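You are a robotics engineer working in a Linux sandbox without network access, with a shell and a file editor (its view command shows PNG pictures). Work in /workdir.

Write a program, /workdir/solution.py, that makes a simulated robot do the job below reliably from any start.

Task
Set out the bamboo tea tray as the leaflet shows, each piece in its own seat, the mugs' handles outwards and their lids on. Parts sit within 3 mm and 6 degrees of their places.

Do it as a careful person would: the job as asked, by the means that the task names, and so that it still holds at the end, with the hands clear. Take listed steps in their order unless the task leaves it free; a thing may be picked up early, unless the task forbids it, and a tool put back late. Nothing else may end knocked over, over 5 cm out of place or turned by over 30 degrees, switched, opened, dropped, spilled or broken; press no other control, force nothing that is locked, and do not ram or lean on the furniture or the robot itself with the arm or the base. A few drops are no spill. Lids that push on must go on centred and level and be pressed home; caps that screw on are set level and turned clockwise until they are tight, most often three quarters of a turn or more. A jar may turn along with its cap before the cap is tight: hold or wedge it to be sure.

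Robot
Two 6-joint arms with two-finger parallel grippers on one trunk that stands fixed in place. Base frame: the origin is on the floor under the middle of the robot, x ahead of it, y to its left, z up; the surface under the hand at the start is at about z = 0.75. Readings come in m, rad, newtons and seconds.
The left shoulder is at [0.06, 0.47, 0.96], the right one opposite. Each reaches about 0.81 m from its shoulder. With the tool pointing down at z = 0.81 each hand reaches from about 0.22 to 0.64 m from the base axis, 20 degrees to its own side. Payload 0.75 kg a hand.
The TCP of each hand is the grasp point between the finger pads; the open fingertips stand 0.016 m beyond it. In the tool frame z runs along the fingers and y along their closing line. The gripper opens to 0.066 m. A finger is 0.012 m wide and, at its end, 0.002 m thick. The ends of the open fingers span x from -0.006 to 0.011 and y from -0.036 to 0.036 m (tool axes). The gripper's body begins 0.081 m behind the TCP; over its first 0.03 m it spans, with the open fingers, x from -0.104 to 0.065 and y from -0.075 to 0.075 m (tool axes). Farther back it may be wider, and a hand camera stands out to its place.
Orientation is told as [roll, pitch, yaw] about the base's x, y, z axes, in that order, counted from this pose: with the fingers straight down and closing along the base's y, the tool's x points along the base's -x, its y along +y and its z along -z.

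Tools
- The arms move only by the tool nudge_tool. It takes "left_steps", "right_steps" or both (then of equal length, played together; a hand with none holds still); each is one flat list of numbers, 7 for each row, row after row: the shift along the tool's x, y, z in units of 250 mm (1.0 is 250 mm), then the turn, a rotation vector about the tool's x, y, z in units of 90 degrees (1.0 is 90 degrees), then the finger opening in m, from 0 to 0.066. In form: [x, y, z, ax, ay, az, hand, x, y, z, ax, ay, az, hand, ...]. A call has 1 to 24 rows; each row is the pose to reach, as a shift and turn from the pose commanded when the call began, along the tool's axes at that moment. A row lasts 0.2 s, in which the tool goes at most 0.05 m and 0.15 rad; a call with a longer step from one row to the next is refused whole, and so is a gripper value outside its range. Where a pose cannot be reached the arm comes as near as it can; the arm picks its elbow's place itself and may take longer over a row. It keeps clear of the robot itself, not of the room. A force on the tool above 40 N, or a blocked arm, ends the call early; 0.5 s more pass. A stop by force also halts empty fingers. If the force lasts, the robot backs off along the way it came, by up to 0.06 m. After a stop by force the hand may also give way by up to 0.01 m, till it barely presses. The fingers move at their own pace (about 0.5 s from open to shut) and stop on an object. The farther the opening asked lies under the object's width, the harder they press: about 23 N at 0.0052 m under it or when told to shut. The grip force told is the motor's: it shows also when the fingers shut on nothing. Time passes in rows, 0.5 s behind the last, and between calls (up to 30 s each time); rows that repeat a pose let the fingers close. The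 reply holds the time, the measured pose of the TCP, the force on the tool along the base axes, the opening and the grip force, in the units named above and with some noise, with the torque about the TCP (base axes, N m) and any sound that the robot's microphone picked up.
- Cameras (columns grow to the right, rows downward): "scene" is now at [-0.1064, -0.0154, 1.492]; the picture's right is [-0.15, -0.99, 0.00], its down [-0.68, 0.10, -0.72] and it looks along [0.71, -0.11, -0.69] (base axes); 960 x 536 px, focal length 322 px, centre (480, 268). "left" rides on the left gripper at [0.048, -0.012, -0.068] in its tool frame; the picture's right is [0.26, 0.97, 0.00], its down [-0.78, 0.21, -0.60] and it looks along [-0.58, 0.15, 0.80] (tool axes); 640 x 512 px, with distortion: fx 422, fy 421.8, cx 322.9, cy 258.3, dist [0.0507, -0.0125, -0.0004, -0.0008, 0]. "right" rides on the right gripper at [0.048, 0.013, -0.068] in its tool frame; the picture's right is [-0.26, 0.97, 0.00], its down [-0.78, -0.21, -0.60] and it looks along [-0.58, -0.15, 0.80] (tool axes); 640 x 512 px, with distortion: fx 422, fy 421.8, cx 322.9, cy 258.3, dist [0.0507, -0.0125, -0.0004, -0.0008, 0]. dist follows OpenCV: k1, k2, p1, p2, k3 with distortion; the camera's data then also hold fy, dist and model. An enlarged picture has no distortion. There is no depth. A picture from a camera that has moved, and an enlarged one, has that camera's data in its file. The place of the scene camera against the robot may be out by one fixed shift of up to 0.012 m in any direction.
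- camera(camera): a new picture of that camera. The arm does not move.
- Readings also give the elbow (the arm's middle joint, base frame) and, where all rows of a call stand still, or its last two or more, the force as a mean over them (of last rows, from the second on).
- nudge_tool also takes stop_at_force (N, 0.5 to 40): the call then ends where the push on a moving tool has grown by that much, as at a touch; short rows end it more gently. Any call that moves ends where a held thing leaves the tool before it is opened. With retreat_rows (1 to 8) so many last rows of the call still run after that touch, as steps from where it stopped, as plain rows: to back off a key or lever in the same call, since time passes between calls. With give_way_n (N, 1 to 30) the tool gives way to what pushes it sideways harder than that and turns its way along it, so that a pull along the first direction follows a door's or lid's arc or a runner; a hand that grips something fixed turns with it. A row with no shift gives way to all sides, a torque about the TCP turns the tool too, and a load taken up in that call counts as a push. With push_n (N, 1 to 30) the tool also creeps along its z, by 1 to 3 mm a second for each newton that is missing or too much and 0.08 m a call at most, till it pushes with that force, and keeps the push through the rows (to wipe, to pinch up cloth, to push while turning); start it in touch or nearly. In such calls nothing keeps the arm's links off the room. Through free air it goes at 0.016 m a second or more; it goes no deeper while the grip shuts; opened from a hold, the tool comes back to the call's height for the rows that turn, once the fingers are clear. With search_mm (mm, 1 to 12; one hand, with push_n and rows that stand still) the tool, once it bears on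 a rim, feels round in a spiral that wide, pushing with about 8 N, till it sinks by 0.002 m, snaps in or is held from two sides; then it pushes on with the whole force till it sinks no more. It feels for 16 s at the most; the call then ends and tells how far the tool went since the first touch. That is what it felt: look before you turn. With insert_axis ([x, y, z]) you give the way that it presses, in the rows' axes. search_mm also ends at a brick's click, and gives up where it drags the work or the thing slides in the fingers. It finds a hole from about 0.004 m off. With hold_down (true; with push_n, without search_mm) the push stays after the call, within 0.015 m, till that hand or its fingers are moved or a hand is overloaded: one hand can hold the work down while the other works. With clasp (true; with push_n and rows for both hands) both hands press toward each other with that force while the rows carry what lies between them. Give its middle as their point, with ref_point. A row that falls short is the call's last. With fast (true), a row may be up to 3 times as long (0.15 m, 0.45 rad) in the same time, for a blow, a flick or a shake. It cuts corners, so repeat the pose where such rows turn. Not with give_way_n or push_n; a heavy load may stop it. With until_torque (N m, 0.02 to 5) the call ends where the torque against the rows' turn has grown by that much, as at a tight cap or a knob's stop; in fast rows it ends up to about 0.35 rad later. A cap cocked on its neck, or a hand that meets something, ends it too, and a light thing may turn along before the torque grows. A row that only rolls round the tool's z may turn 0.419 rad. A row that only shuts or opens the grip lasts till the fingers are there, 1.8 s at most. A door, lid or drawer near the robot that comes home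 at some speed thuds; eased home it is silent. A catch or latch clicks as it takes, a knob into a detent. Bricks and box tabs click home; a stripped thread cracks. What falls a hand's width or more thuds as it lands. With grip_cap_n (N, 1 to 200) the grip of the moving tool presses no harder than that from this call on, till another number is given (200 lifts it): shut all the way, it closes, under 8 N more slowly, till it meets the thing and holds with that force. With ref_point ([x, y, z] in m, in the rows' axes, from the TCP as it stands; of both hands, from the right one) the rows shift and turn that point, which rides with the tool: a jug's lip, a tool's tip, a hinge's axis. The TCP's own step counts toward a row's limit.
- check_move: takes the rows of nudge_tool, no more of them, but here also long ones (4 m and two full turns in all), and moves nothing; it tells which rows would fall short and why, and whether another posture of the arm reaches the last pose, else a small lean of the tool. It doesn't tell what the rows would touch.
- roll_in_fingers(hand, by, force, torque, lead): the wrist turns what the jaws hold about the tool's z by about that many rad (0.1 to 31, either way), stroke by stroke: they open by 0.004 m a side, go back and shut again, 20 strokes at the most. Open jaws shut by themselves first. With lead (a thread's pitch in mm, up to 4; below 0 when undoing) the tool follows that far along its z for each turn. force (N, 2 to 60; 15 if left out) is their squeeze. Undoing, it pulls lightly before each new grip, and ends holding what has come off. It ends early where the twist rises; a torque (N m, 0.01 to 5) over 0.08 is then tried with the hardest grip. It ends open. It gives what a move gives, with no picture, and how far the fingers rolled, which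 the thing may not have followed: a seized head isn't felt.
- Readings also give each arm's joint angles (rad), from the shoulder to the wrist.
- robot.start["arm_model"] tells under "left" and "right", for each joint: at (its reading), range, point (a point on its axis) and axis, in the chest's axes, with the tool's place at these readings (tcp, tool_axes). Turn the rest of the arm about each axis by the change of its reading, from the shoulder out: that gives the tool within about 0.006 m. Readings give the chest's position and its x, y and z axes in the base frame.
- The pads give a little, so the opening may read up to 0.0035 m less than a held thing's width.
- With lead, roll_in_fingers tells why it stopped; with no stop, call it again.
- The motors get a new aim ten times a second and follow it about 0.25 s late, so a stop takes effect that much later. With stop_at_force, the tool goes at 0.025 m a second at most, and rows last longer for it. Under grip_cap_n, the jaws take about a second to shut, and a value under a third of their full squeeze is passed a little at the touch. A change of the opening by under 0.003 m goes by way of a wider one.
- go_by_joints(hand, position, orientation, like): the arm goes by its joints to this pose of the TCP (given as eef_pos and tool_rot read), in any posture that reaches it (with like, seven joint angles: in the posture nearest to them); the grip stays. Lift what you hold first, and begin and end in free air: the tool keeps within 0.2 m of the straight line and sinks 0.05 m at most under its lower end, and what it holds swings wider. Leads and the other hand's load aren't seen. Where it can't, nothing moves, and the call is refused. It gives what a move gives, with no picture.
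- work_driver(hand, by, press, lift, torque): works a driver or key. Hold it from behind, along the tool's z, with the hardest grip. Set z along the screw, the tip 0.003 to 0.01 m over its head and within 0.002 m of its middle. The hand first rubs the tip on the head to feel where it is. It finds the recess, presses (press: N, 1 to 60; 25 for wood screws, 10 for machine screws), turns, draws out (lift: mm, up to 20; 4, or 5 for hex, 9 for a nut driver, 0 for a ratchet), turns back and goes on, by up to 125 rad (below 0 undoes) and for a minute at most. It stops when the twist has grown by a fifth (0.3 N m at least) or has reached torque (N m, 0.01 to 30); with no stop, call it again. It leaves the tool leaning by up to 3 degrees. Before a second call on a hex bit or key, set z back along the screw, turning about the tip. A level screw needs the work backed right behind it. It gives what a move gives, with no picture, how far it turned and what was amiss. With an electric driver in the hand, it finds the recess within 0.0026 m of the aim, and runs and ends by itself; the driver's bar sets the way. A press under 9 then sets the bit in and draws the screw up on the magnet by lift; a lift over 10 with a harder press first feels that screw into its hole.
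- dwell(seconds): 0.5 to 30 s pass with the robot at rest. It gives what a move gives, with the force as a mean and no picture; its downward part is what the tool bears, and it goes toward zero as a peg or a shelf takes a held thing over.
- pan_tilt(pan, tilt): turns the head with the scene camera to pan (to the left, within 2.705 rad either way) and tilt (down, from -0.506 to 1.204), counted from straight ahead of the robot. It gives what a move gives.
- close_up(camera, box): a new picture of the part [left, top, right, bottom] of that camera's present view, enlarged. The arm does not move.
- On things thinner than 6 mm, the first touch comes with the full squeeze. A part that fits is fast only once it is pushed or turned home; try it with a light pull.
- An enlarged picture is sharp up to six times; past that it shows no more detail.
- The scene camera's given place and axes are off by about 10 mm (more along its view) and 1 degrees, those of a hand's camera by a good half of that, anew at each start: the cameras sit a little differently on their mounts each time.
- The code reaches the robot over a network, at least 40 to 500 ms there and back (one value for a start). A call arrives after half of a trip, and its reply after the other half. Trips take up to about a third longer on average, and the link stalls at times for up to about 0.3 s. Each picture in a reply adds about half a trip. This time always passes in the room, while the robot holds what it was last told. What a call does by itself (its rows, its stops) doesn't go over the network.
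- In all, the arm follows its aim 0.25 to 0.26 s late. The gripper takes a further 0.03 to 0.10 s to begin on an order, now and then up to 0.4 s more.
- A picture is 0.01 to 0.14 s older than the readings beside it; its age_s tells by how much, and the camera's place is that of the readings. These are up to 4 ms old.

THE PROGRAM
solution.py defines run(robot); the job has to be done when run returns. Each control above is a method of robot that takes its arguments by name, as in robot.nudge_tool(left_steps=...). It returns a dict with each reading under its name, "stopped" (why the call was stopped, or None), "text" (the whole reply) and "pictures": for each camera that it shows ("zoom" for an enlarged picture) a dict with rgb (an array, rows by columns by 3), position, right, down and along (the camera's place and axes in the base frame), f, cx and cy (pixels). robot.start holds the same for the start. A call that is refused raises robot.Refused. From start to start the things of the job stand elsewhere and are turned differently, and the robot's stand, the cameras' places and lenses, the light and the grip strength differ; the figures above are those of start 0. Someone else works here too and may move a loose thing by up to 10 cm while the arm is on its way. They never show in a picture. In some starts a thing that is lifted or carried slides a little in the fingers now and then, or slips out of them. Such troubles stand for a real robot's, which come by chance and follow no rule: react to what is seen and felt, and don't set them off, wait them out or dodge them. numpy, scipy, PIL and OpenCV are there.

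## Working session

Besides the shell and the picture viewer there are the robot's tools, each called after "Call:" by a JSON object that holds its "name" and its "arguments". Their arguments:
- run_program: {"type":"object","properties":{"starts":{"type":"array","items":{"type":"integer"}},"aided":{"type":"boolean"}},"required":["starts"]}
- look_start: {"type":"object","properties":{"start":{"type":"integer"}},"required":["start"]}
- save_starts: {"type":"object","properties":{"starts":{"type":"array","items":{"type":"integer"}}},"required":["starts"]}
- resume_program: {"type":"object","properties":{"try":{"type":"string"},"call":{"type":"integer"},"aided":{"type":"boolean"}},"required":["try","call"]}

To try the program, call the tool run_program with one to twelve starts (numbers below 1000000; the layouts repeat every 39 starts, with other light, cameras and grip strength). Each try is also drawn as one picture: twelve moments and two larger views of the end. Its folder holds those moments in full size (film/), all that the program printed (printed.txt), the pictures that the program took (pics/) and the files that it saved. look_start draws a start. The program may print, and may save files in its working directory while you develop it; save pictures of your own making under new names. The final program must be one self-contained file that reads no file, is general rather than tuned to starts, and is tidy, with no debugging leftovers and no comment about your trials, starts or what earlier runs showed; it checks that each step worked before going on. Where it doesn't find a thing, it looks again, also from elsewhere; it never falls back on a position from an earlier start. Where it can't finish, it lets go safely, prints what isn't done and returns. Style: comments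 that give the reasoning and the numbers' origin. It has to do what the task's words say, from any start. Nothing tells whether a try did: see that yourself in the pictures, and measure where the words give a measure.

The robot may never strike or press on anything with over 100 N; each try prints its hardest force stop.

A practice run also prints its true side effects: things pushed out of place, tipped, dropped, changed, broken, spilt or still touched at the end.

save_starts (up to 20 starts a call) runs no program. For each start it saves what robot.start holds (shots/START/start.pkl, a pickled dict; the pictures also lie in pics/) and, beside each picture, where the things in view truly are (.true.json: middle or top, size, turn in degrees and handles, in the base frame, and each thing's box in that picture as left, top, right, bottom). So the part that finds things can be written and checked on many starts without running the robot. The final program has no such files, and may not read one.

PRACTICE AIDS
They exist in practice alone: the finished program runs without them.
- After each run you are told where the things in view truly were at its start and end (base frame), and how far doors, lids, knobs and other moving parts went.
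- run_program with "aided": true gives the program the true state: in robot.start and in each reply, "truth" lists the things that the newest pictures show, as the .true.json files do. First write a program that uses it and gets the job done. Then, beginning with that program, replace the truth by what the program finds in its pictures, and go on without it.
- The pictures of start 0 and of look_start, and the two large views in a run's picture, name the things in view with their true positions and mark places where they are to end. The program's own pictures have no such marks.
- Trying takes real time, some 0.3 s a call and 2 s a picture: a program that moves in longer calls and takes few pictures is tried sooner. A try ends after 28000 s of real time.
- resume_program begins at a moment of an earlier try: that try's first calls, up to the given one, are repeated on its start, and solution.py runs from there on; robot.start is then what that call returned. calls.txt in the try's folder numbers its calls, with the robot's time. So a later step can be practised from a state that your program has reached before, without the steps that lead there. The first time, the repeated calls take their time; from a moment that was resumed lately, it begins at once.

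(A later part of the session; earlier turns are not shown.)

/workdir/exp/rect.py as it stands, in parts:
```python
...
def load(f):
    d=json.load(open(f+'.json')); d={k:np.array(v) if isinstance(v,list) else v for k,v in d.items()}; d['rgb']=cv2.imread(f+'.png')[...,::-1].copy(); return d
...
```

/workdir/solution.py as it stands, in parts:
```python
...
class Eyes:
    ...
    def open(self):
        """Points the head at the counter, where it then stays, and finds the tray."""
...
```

View /workdir/tmp/end_027_0.png

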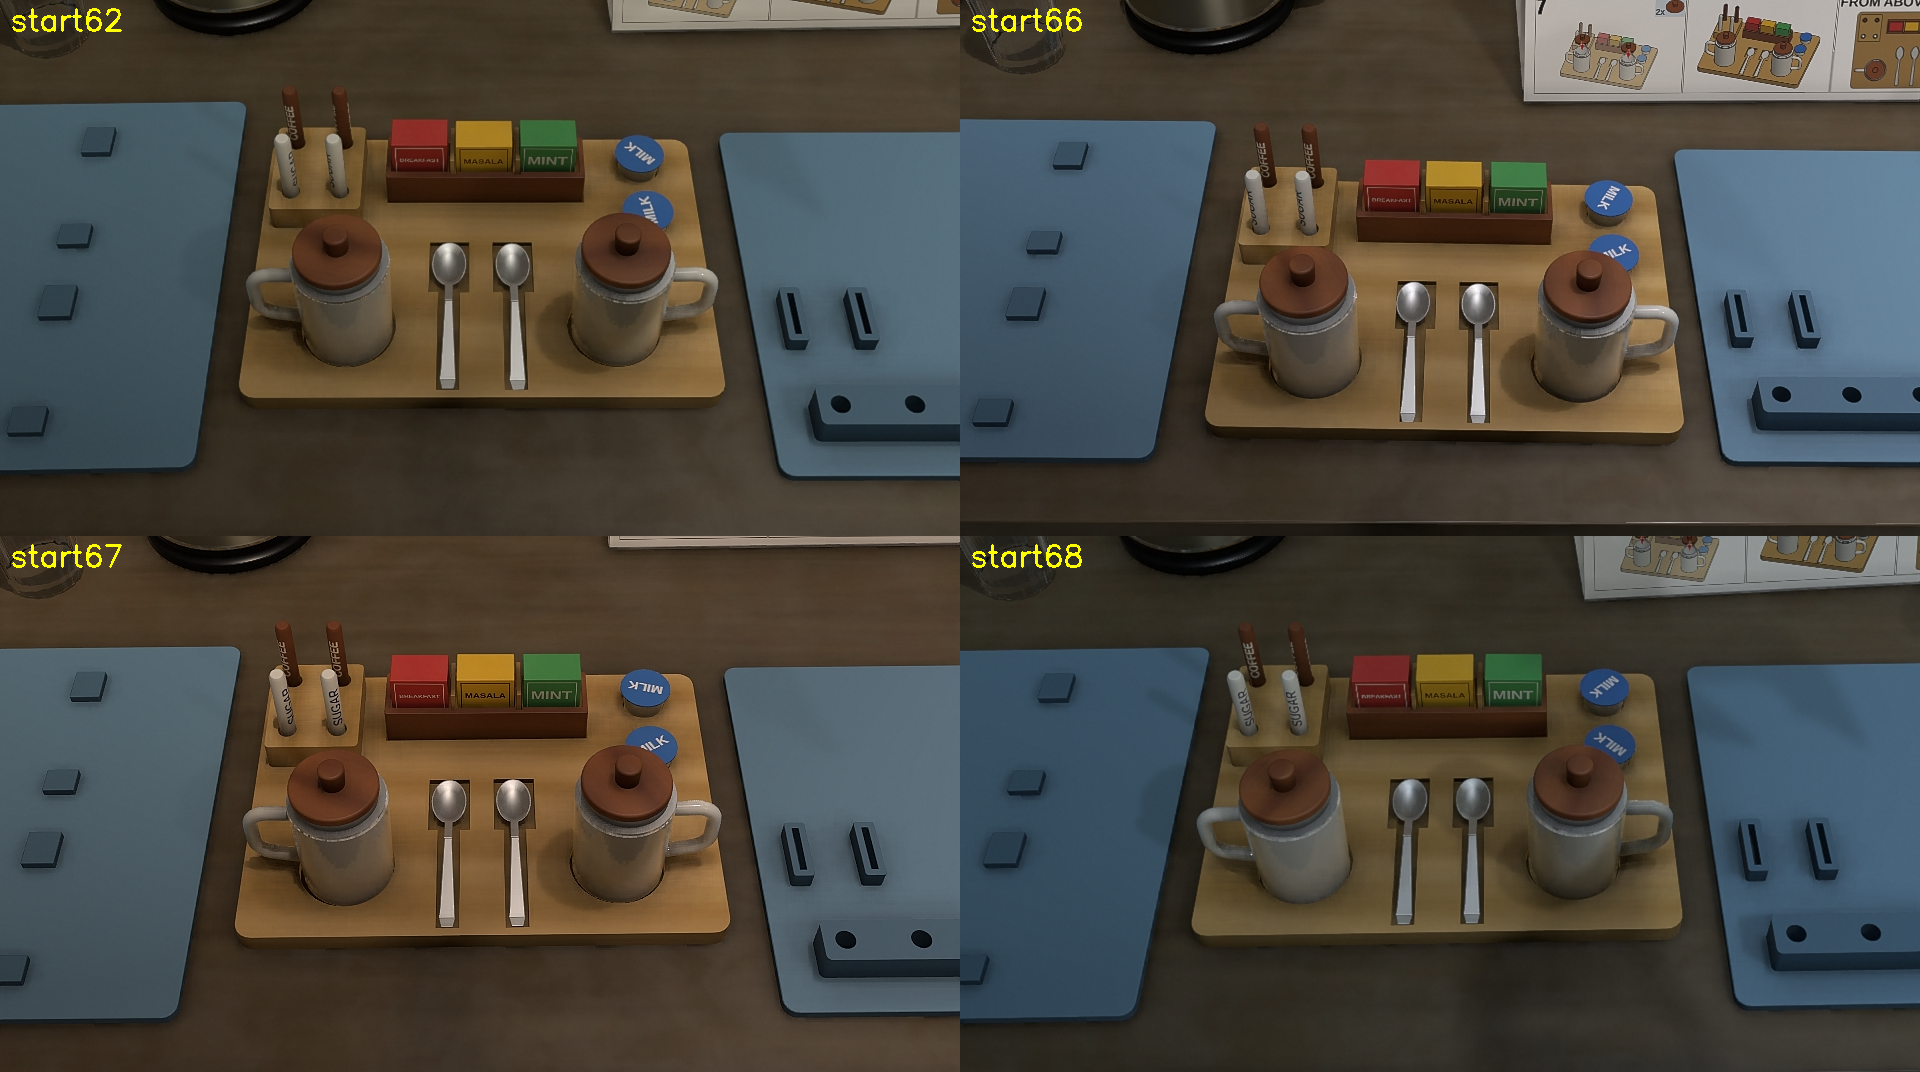

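View /workdir/tmp/end_027_1.png

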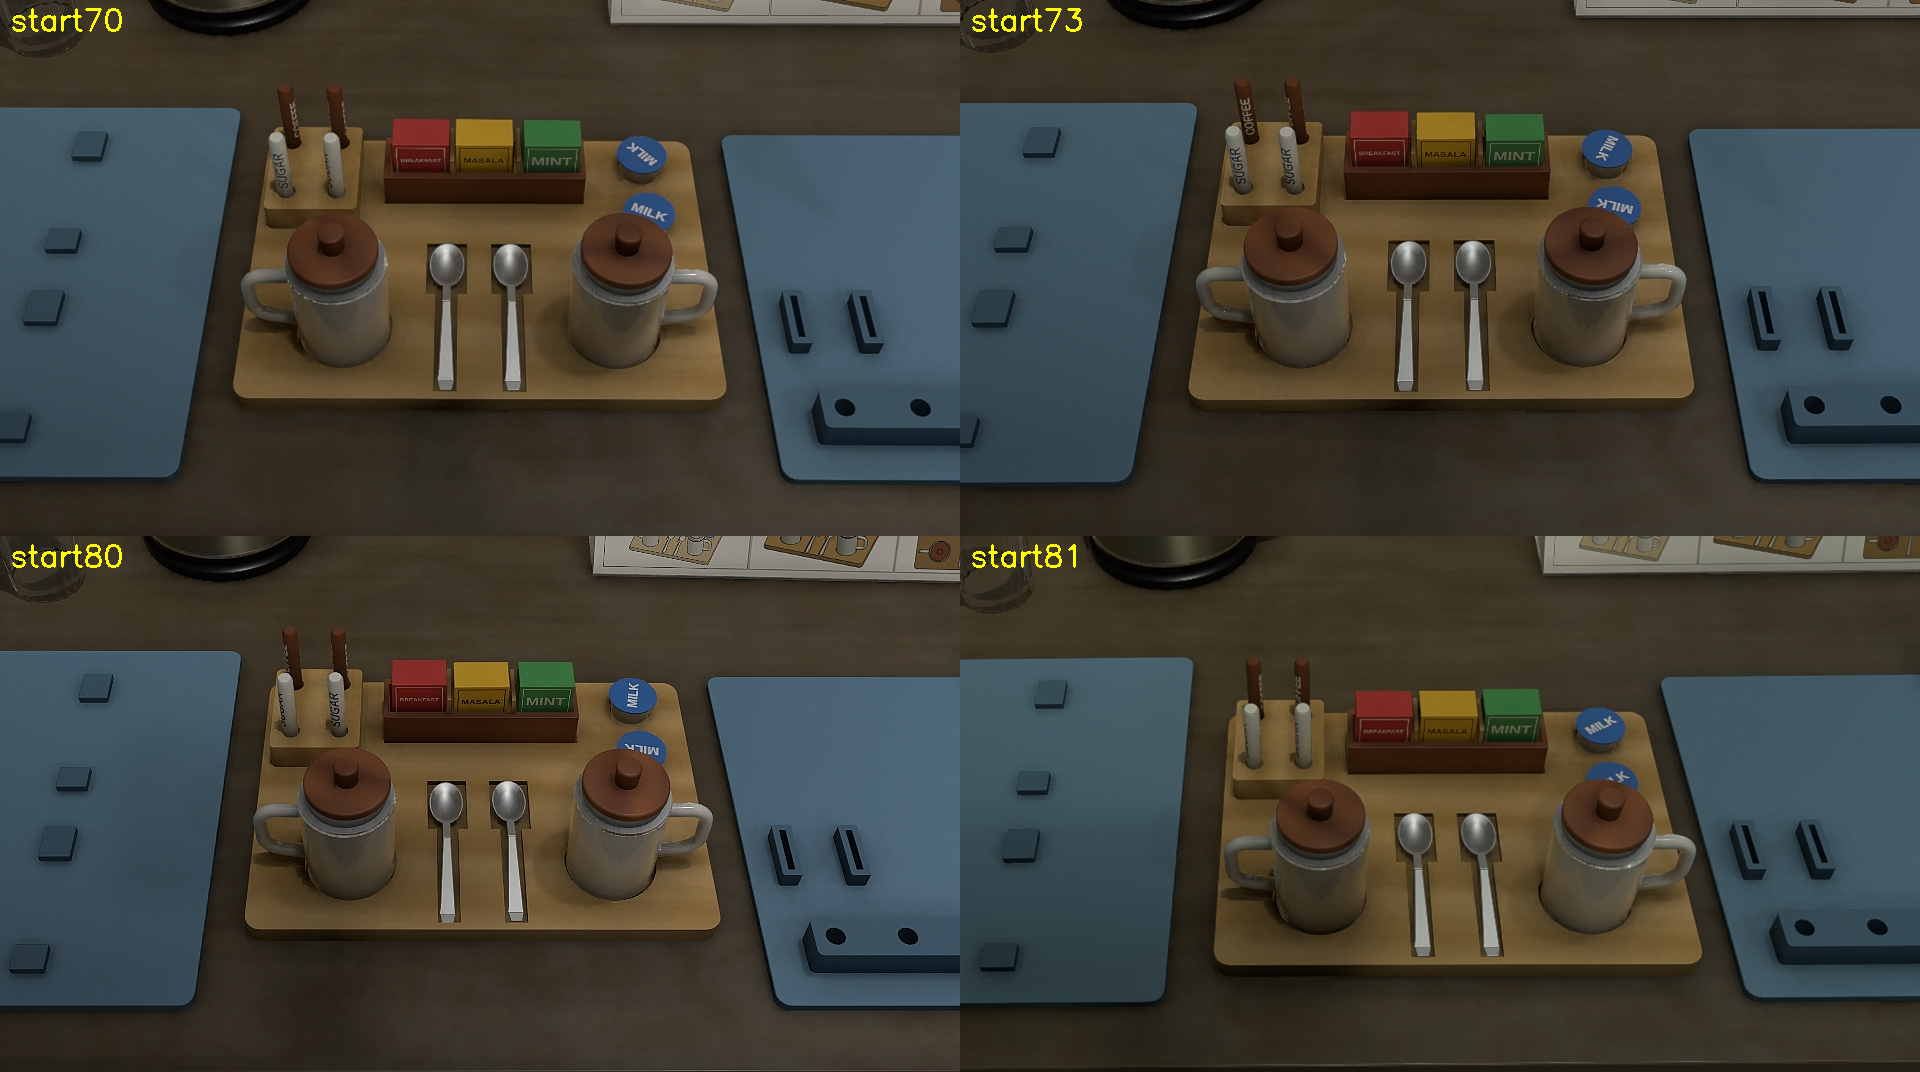

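View /workdir/tmp/end_027_2.png

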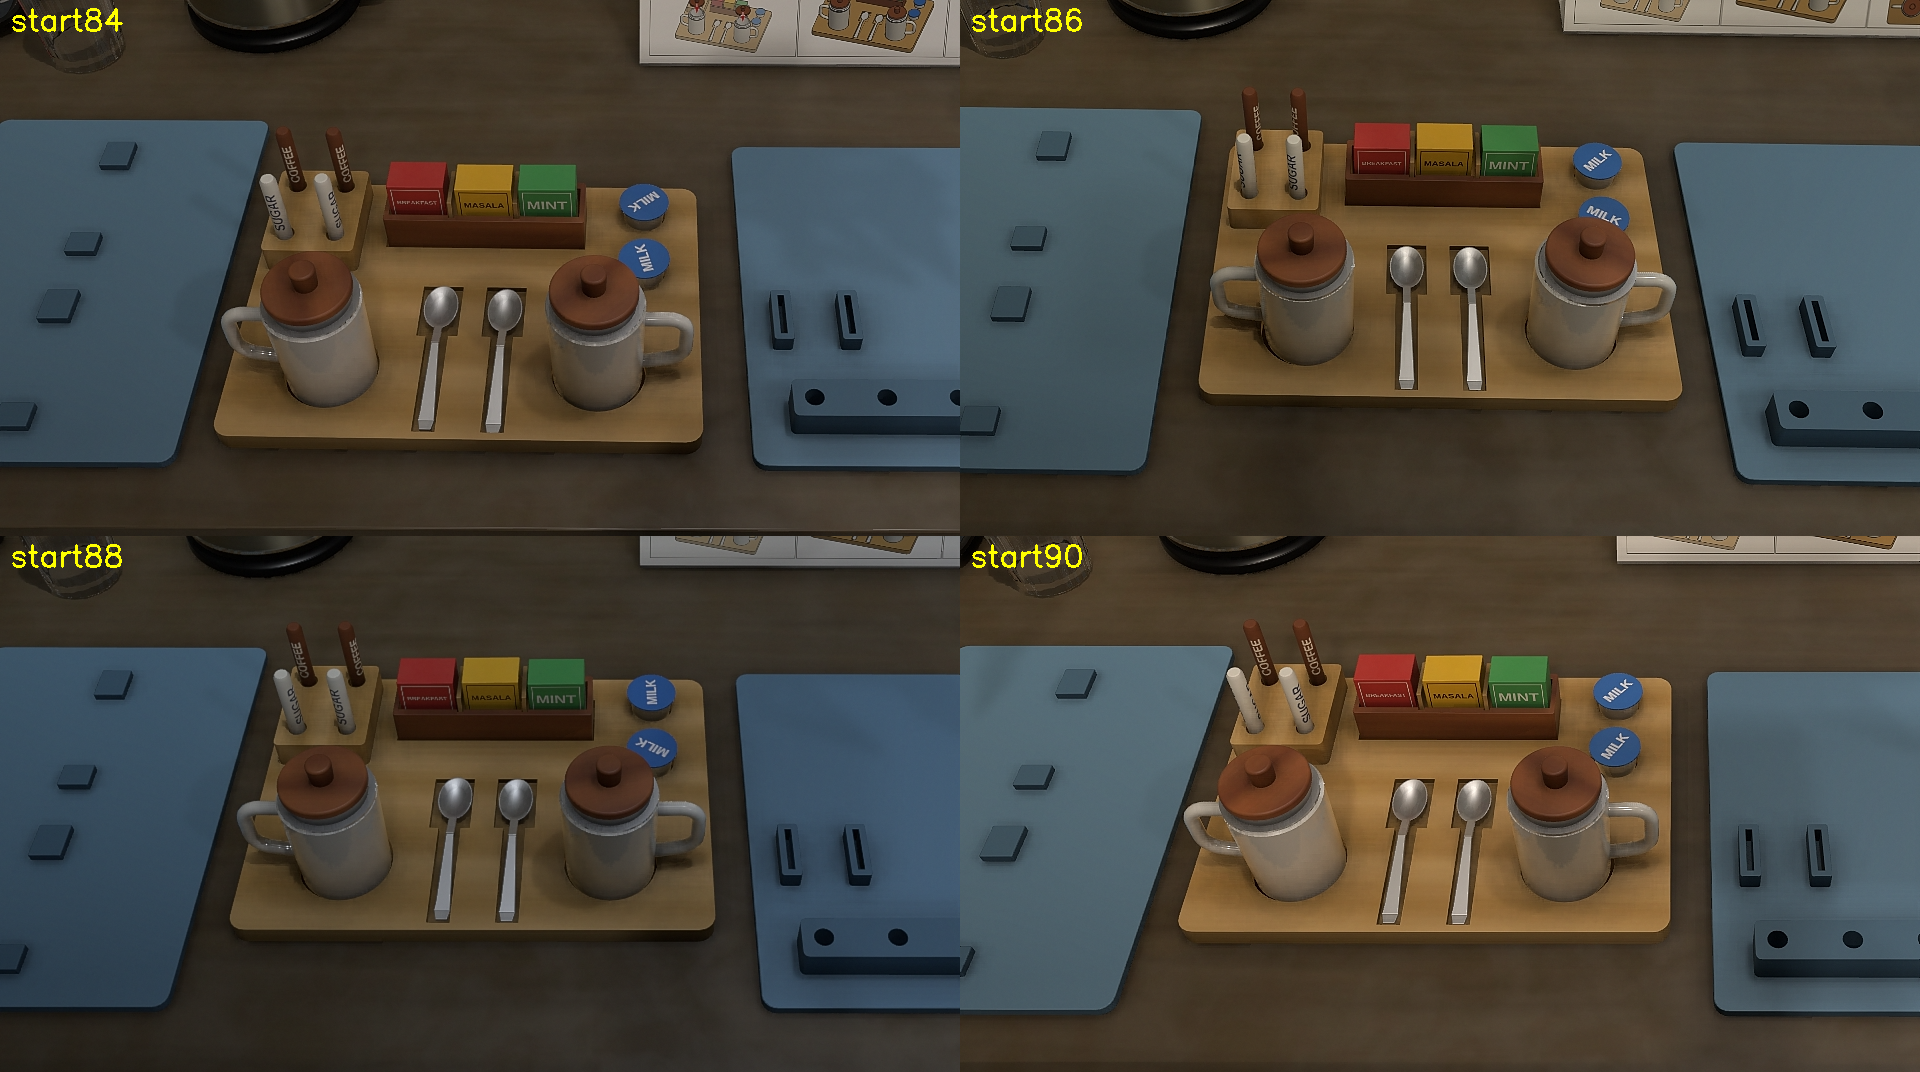

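View /workdir/tmp/lean_027.png

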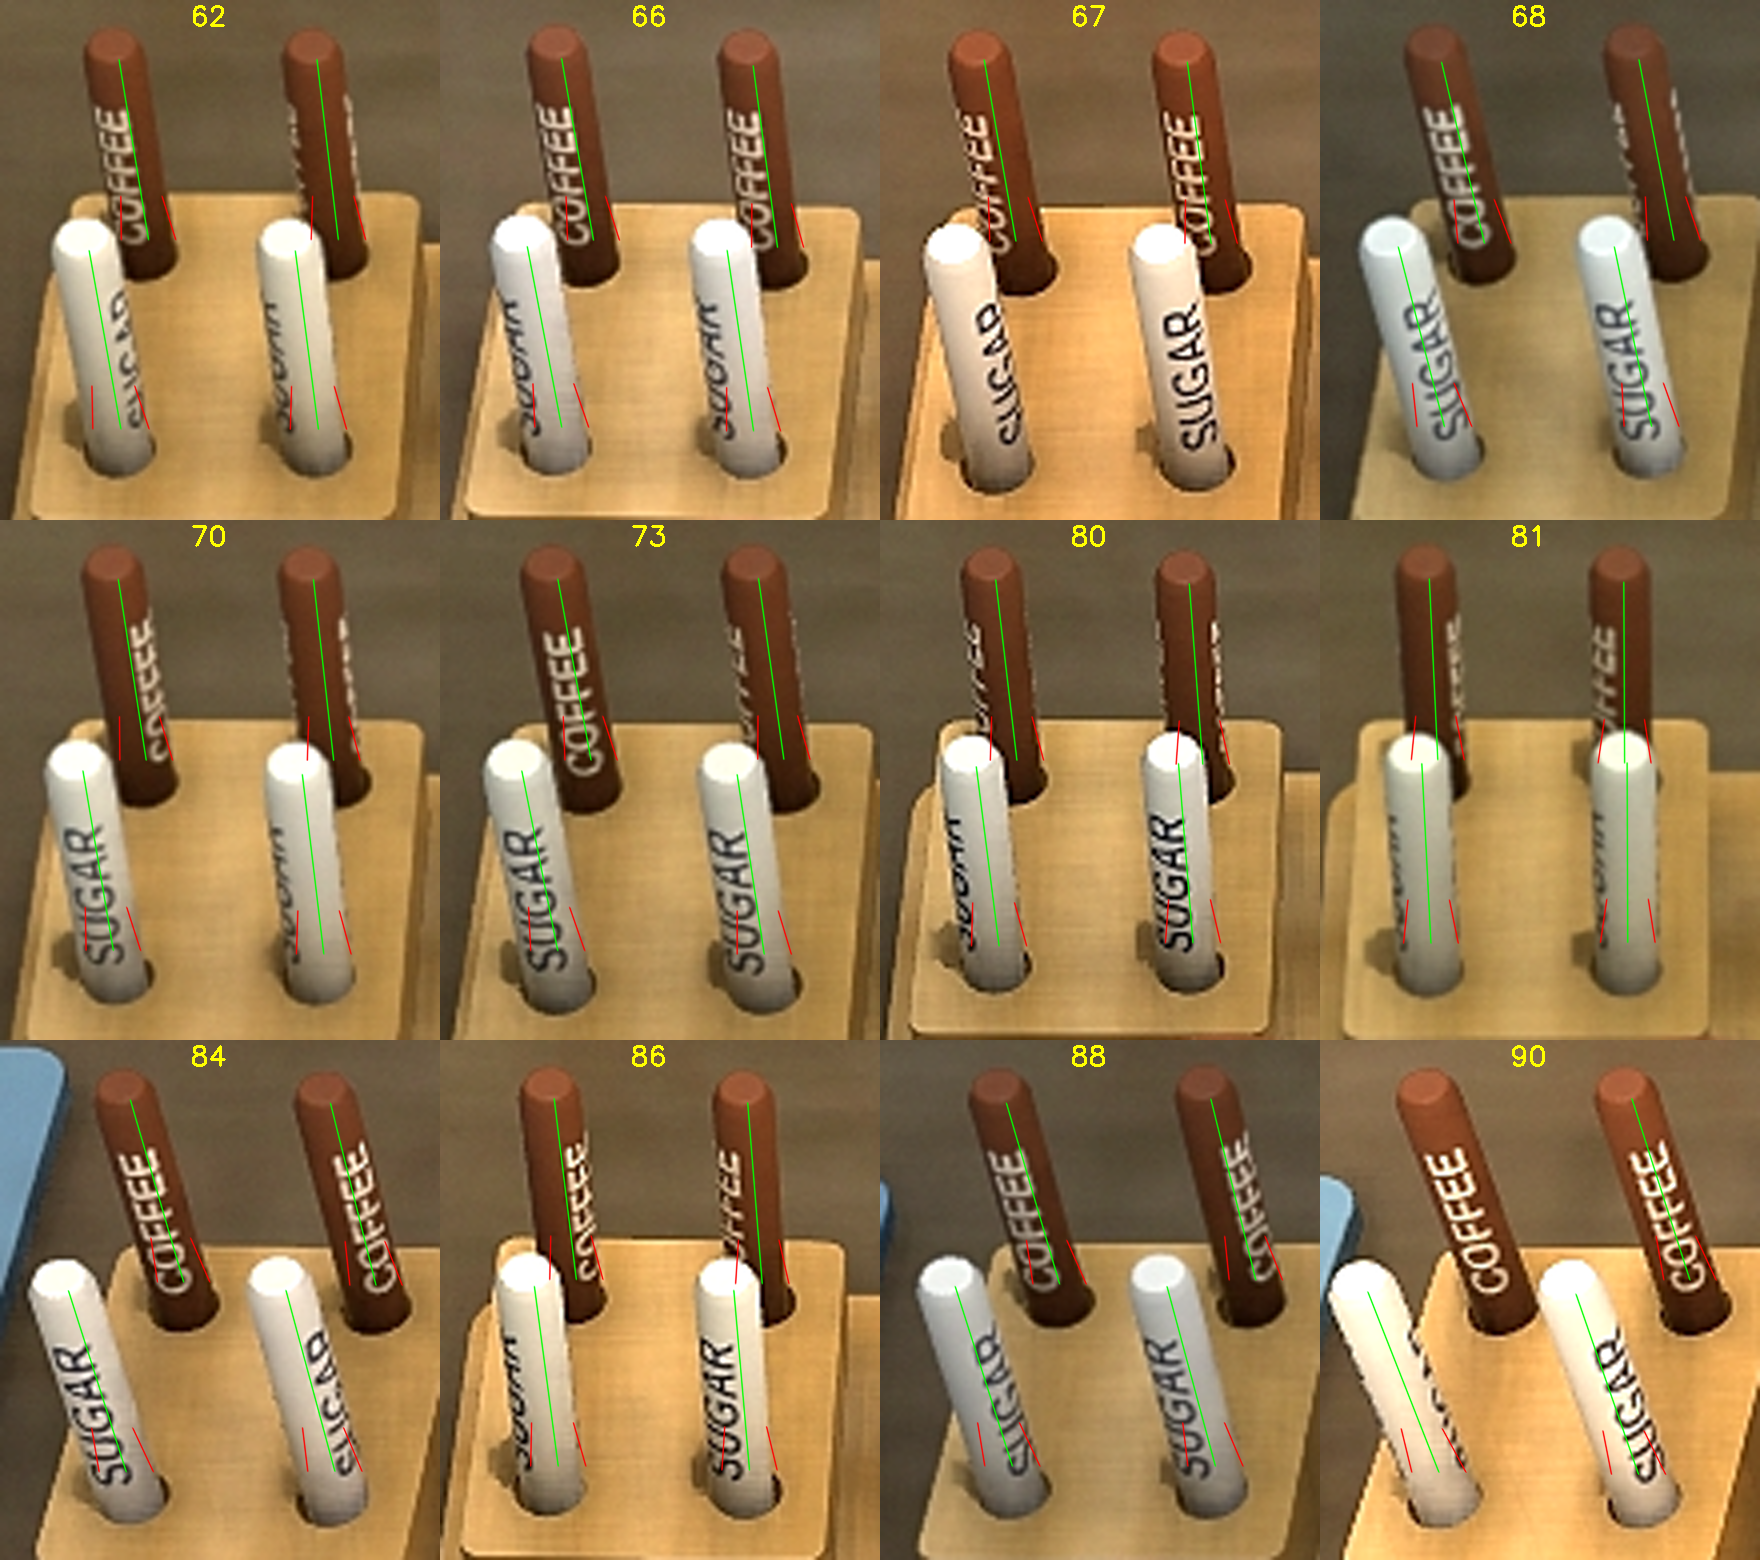

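```bash
cd /workdir; cat > tmp/m027.py <<'E'
import numpy as np
D={62:"T 440 5 -90;M 379 118 90;I 378 101;I 379 -91;S 390 -20 -89;M 379 -109 -90;I 379 -92;I 378 102;S 391 29 -90;O 515 1 90;D 515 27 90;K 472 -123;D 515 -23 90;K 530 -122;R 516 52 90;Y 514 2 90",
66:"T 454 0 -91;M 393 112 89;I 393 96;I 391 -95;S 403 -23 -91;M 392 -113 -91;I 392 -96;I 393 97;S 404 26 -91;O 529 -5 89;D 528 19 -91;K 485 -129;D 528 -30 89;K 543 -130;R 530 44 89;Y 529 -4 89",
67:"T 440 3 -90;M 379 114 90;I 379 -93;I 379 -92;S 391 -21 -90;M 380 -109 -90;I 379 99;I 378 99;S 391 28 -90;O 515 -1 90;D 515 24 -90;K 472 -124;K 531 -125;R 516 49 89;Y 516 0 89;G 516 -50 -91",
68:"T 440 55 -90;M 377 -58 -90;I 377 -42;S 390 31 -90;M 377 167 90;I 377 151;I 377 152;S 390 78 -90;O 515 51 -91;D 515 75 -90;K 471 -73;D 515 25 -91;K 530 -73;R 515 100 -90;Y 515 51 90",
70:"T 440 5 -90;M 378 -106 -90;I 377 102;S 391 29 -90;M 378 117 90;I 377 -91;I 378 -91;S 390 -18 -90;O 514 1 90;D 514 25 -90;K 531 -123;D 514 -25 90;K 472 -123;R 515 49 -91;Y 515 1 89",
73:"T 440 5 -90;M 378 117 90;I 378 100;I 378 -91;S 390 29 -90;M 379 -108 -90;I 379 -91;I 378 101;S 390 -18 -90;O 516 1 90;D 516 25 -90;K 531 -123;D 516 -24 90;K 473 -123;R 517 50 -90;Y 516 2 90",
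80:"T 440 -45 -90;M 379 -157 -90;I 378 51;I 378 -141;S 389 -20 -90;M 378 67 90;I 378 -140;I 379 50;S 391 -69 -90;O 515 -48 90;D 515 -23 90;K 472 -174;D 515 -73 90;K 530 -174;R 516 0 90;Y 514 -48 90",
81:"T 458 -99 -90;M 397 12 90;I 397 -4;I 395 -195;S 408 -75 -90;M 395 -212 -91;S 408 -123 -90;O 533 -103 89;D 532 -128 89;K 488 -227;D 534 -78 89;K 546 -228;R 533 -54 89;Y 532 -103 89",
84:"T 450 109 -91;M 389 221 89;I 387 14;I 389 205;S 401 133 -91;M 387 -2 -91;I 387 15;S 398 85 -91;O 525 103 -91;D 525 128 89;K 538 -20;D 525 78 90;K 480 -20;R 527 153 -91;Y 524 102 -90",
86:"T 440 -45 -90;M 378 66 90;I 377 -143;S 390 -69 -90;M 378 -157 -90;I 378 50;I 377 51;S 390 -21 -90;O 515 -50 90;D 516 -25 90;K 473 -173;D 515 -75 90;K 530 -174;R 515 -1 90;Y 516 -49 90",
88:"T 440 105 -90;M 378 -8 -90;I 378 8;I 378 9;S 391 81 -90;M 378 217 90;I 378 200;S 392 127 -90;O 514 101 90;D 514 76 -89;K 472 -23;D 514 126 -90;K 530 -23;R 514 151 -90;Y 515 101 91",
90:"T 440 155 -90;M 378 44 -90;I 377 60;I 378 252;S 391 179 -90;M 378 267 90;I 379 252;S 390 131 -90;O 515 151 -90;D 516 175 -90;K 473 27;D 515 125 -90;K 530 27;R 516 201 90;Y 515 150 90"}
S={'M':[(-62,112),(-62,-112)],'I':[(-62,96),(-62,-96)],'S':[(-50,24),(-50,-24)],'O':[(75,-4)],'D':[(75,21),(75,-29)],'K':[(32,-128),(90,-128)],'R':[(75,46)],'Y':[(75,-4)],'G':[(75,-54)]}
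for k,s in D.items():
    it=[x.split() for x in s.split(';')]; tx,ty,ta=map(float,it[0][1:]); a=np.radians(ta+90)
    R=np.array([[np.cos(a),np.sin(a)],[-np.sin(a),np.cos(a)]])
    e=[(min(np.hypot(*(R@[float(i[1])-tx,float(i[2])-ty]-q)) for q in S[i[0]]),i[0]) for i in it[1:]]
    t=[abs((float(i[3])-ta+90)%180-90) for i in it[1:] if len(i)>3]
    print(k,'worst %.1f mm (%s)'%max(e),'%.0f deg'%max(t))
E
python3 tmp/m027.py; grep -nE "^SEAT|SEATS *=" -A14 solution.py | head -40; python3 -m py_compile solution.py && echo compiles; grep -nE "^(import|from) |\bopen\(|imwrite|imread|pickle|truth|print\(" solution.py; for k in 026_start40 026_start43 027_start70 027_start86 027_start90; do echo $k $(grep -ci thud runs/$k/calls.txt); done
```

```text
62 worst 2.2 mm (M) 1 deg
66 worst 2.9 mm (M) 0 deg
67 worst 2.0 mm (M) 1 deg
68 worst 1.4 mm (M) 1 deg
70 worst 2.0 mm (R) 1 deg
73 worst 2.2 mm (R) 0 deg
80 worst 1.4 mm (Y) 0 deg
81 worst 2.2 mm (K) 1 deg
84 worst 1.9 mm (Y) 1 deg
86 worst 2.2 mm (I) 0 deg
88 worst 2.8 mm (S) 1 deg
90 worst 1.4 mm (I) 0 deg
compiles
10:import collections
11:import contextlib
12:import copy
13:import functools
14:import itertools
15:import os
20:import cv2
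21:import numpy as np
22:from scipy.spatial import Delaunay
23:from scipy.spatial.transform import Rotation
1592:            self.read_print(view, thing, others)
1596:    def read_print(view, piece, others):
2671:    def open(self):
3253:            print(f"Looking anew at {self.time:.0f} s: {trouble}.")
3261:        self.eyes.open()
3586:                print(f"Not done: one {seat.kind.name} is not in its seat.")
3600:        print(f"Stopped: {trouble}.")
026_start40 0
026_start43 0
027_start70 0
027_start86 0
027_start90 0
```

```bash
cd /workdir; sed -n 15,19p solution.py; cat > exp/firstlast.py <<'E'
import glob,json,re,cv2,numpy as np
num=lambda s:int(re.findall(r'(\d+)_scene',s)[0])
tiles=[]
for d in sorted(glob.glob('runs/026_start*')+glob.glob('runs/027_start*'),key=lambda s:int(s.split('start')[1])):
    z=sorted(glob.glob(d+'/pics/*_scene.png'),key=num)
    J=lambda f:json.load(open(f[:-4]+'.json'))
    last=z[-1]; first=next(f for f in z if np.allclose(J(f)['along'],J(last)['along'],atol=2e-3))
    a,b=(cv2.imread(f,0).astype(float)[150:370,170:830] for f in (first,last))
    b*=np.median(a)/np.median(b); k=70/np.median(a)
    t=np.clip(np.dstack([b,b,a])*k,0,255).astype(np.uint8).copy()
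    cv2.putText(t,'%s (call %d)'%(d.split('start')[1],num(first)),(5,18),0,.6,(0,255,255),2); tiles.append(t)
cv2.imwrite('tmp/firstlast.png',np.vstack([np.hstack(tiles[k:k+3]) for k in range(0,24,3)]))
E
python3 exp/firstlast.py
```

```text
import os

# The room's clock runs on this program's processor time, which idling worker threads would waste.
os.environ["OPENBLAS_NUM_THREADS"] = "1"
```

View /workdir/tmp/firstlast.png

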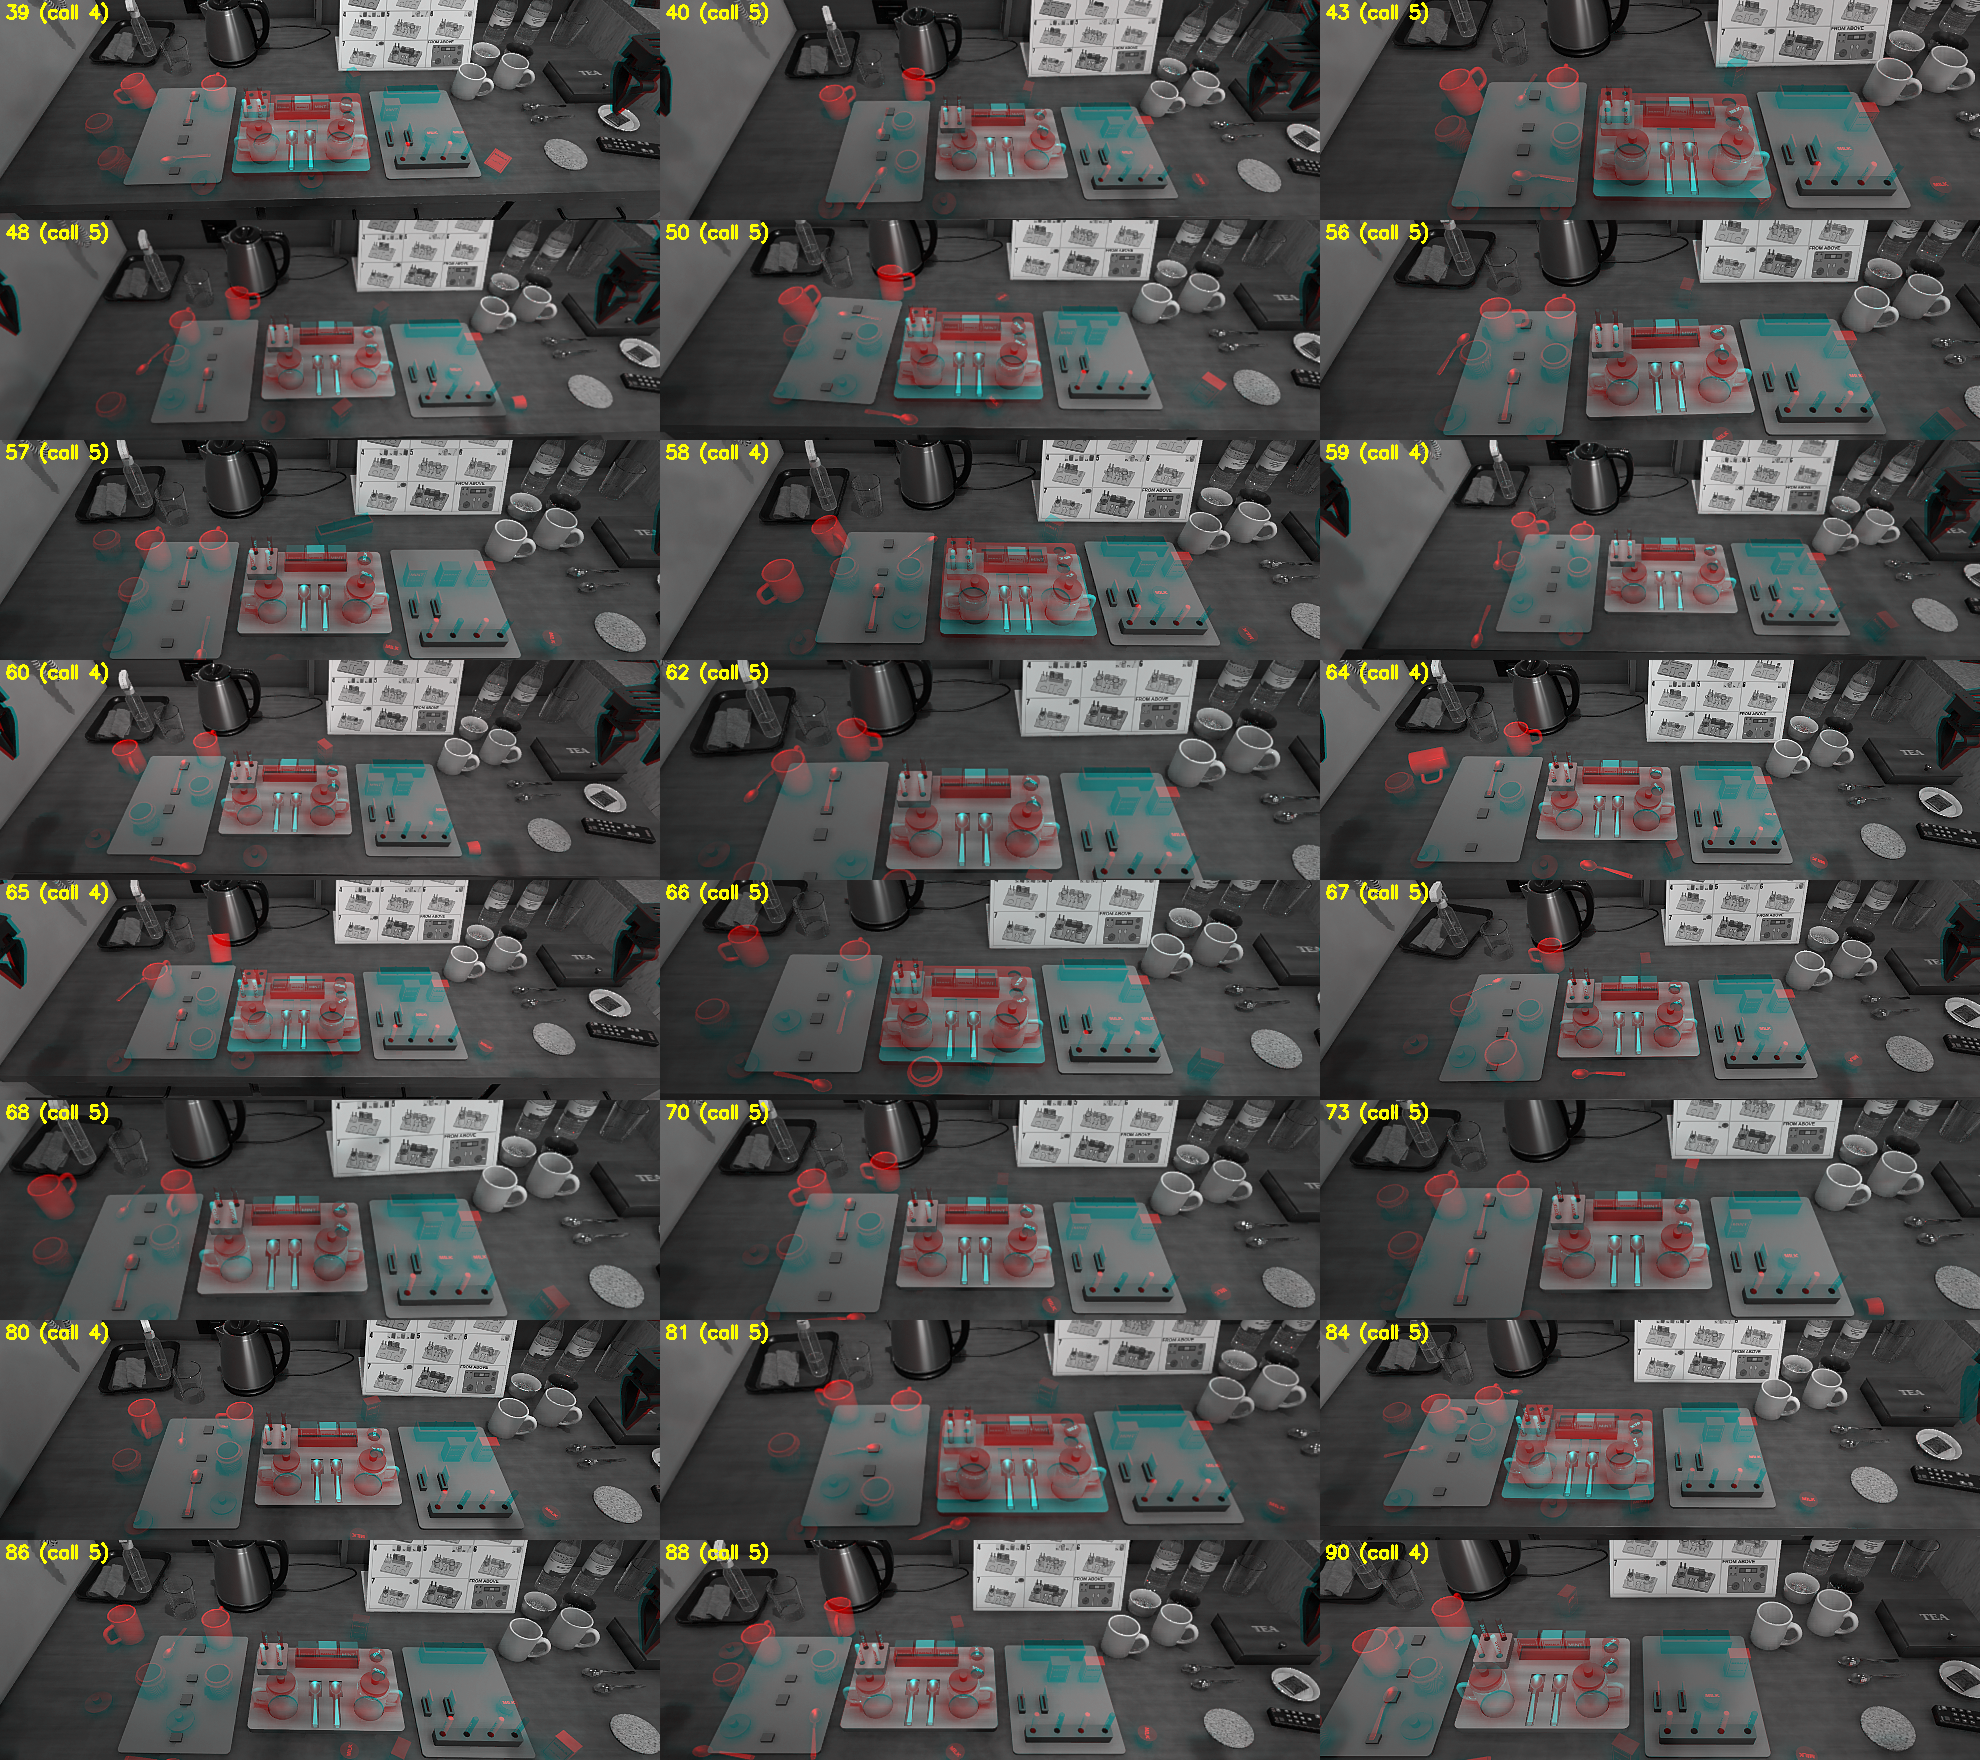

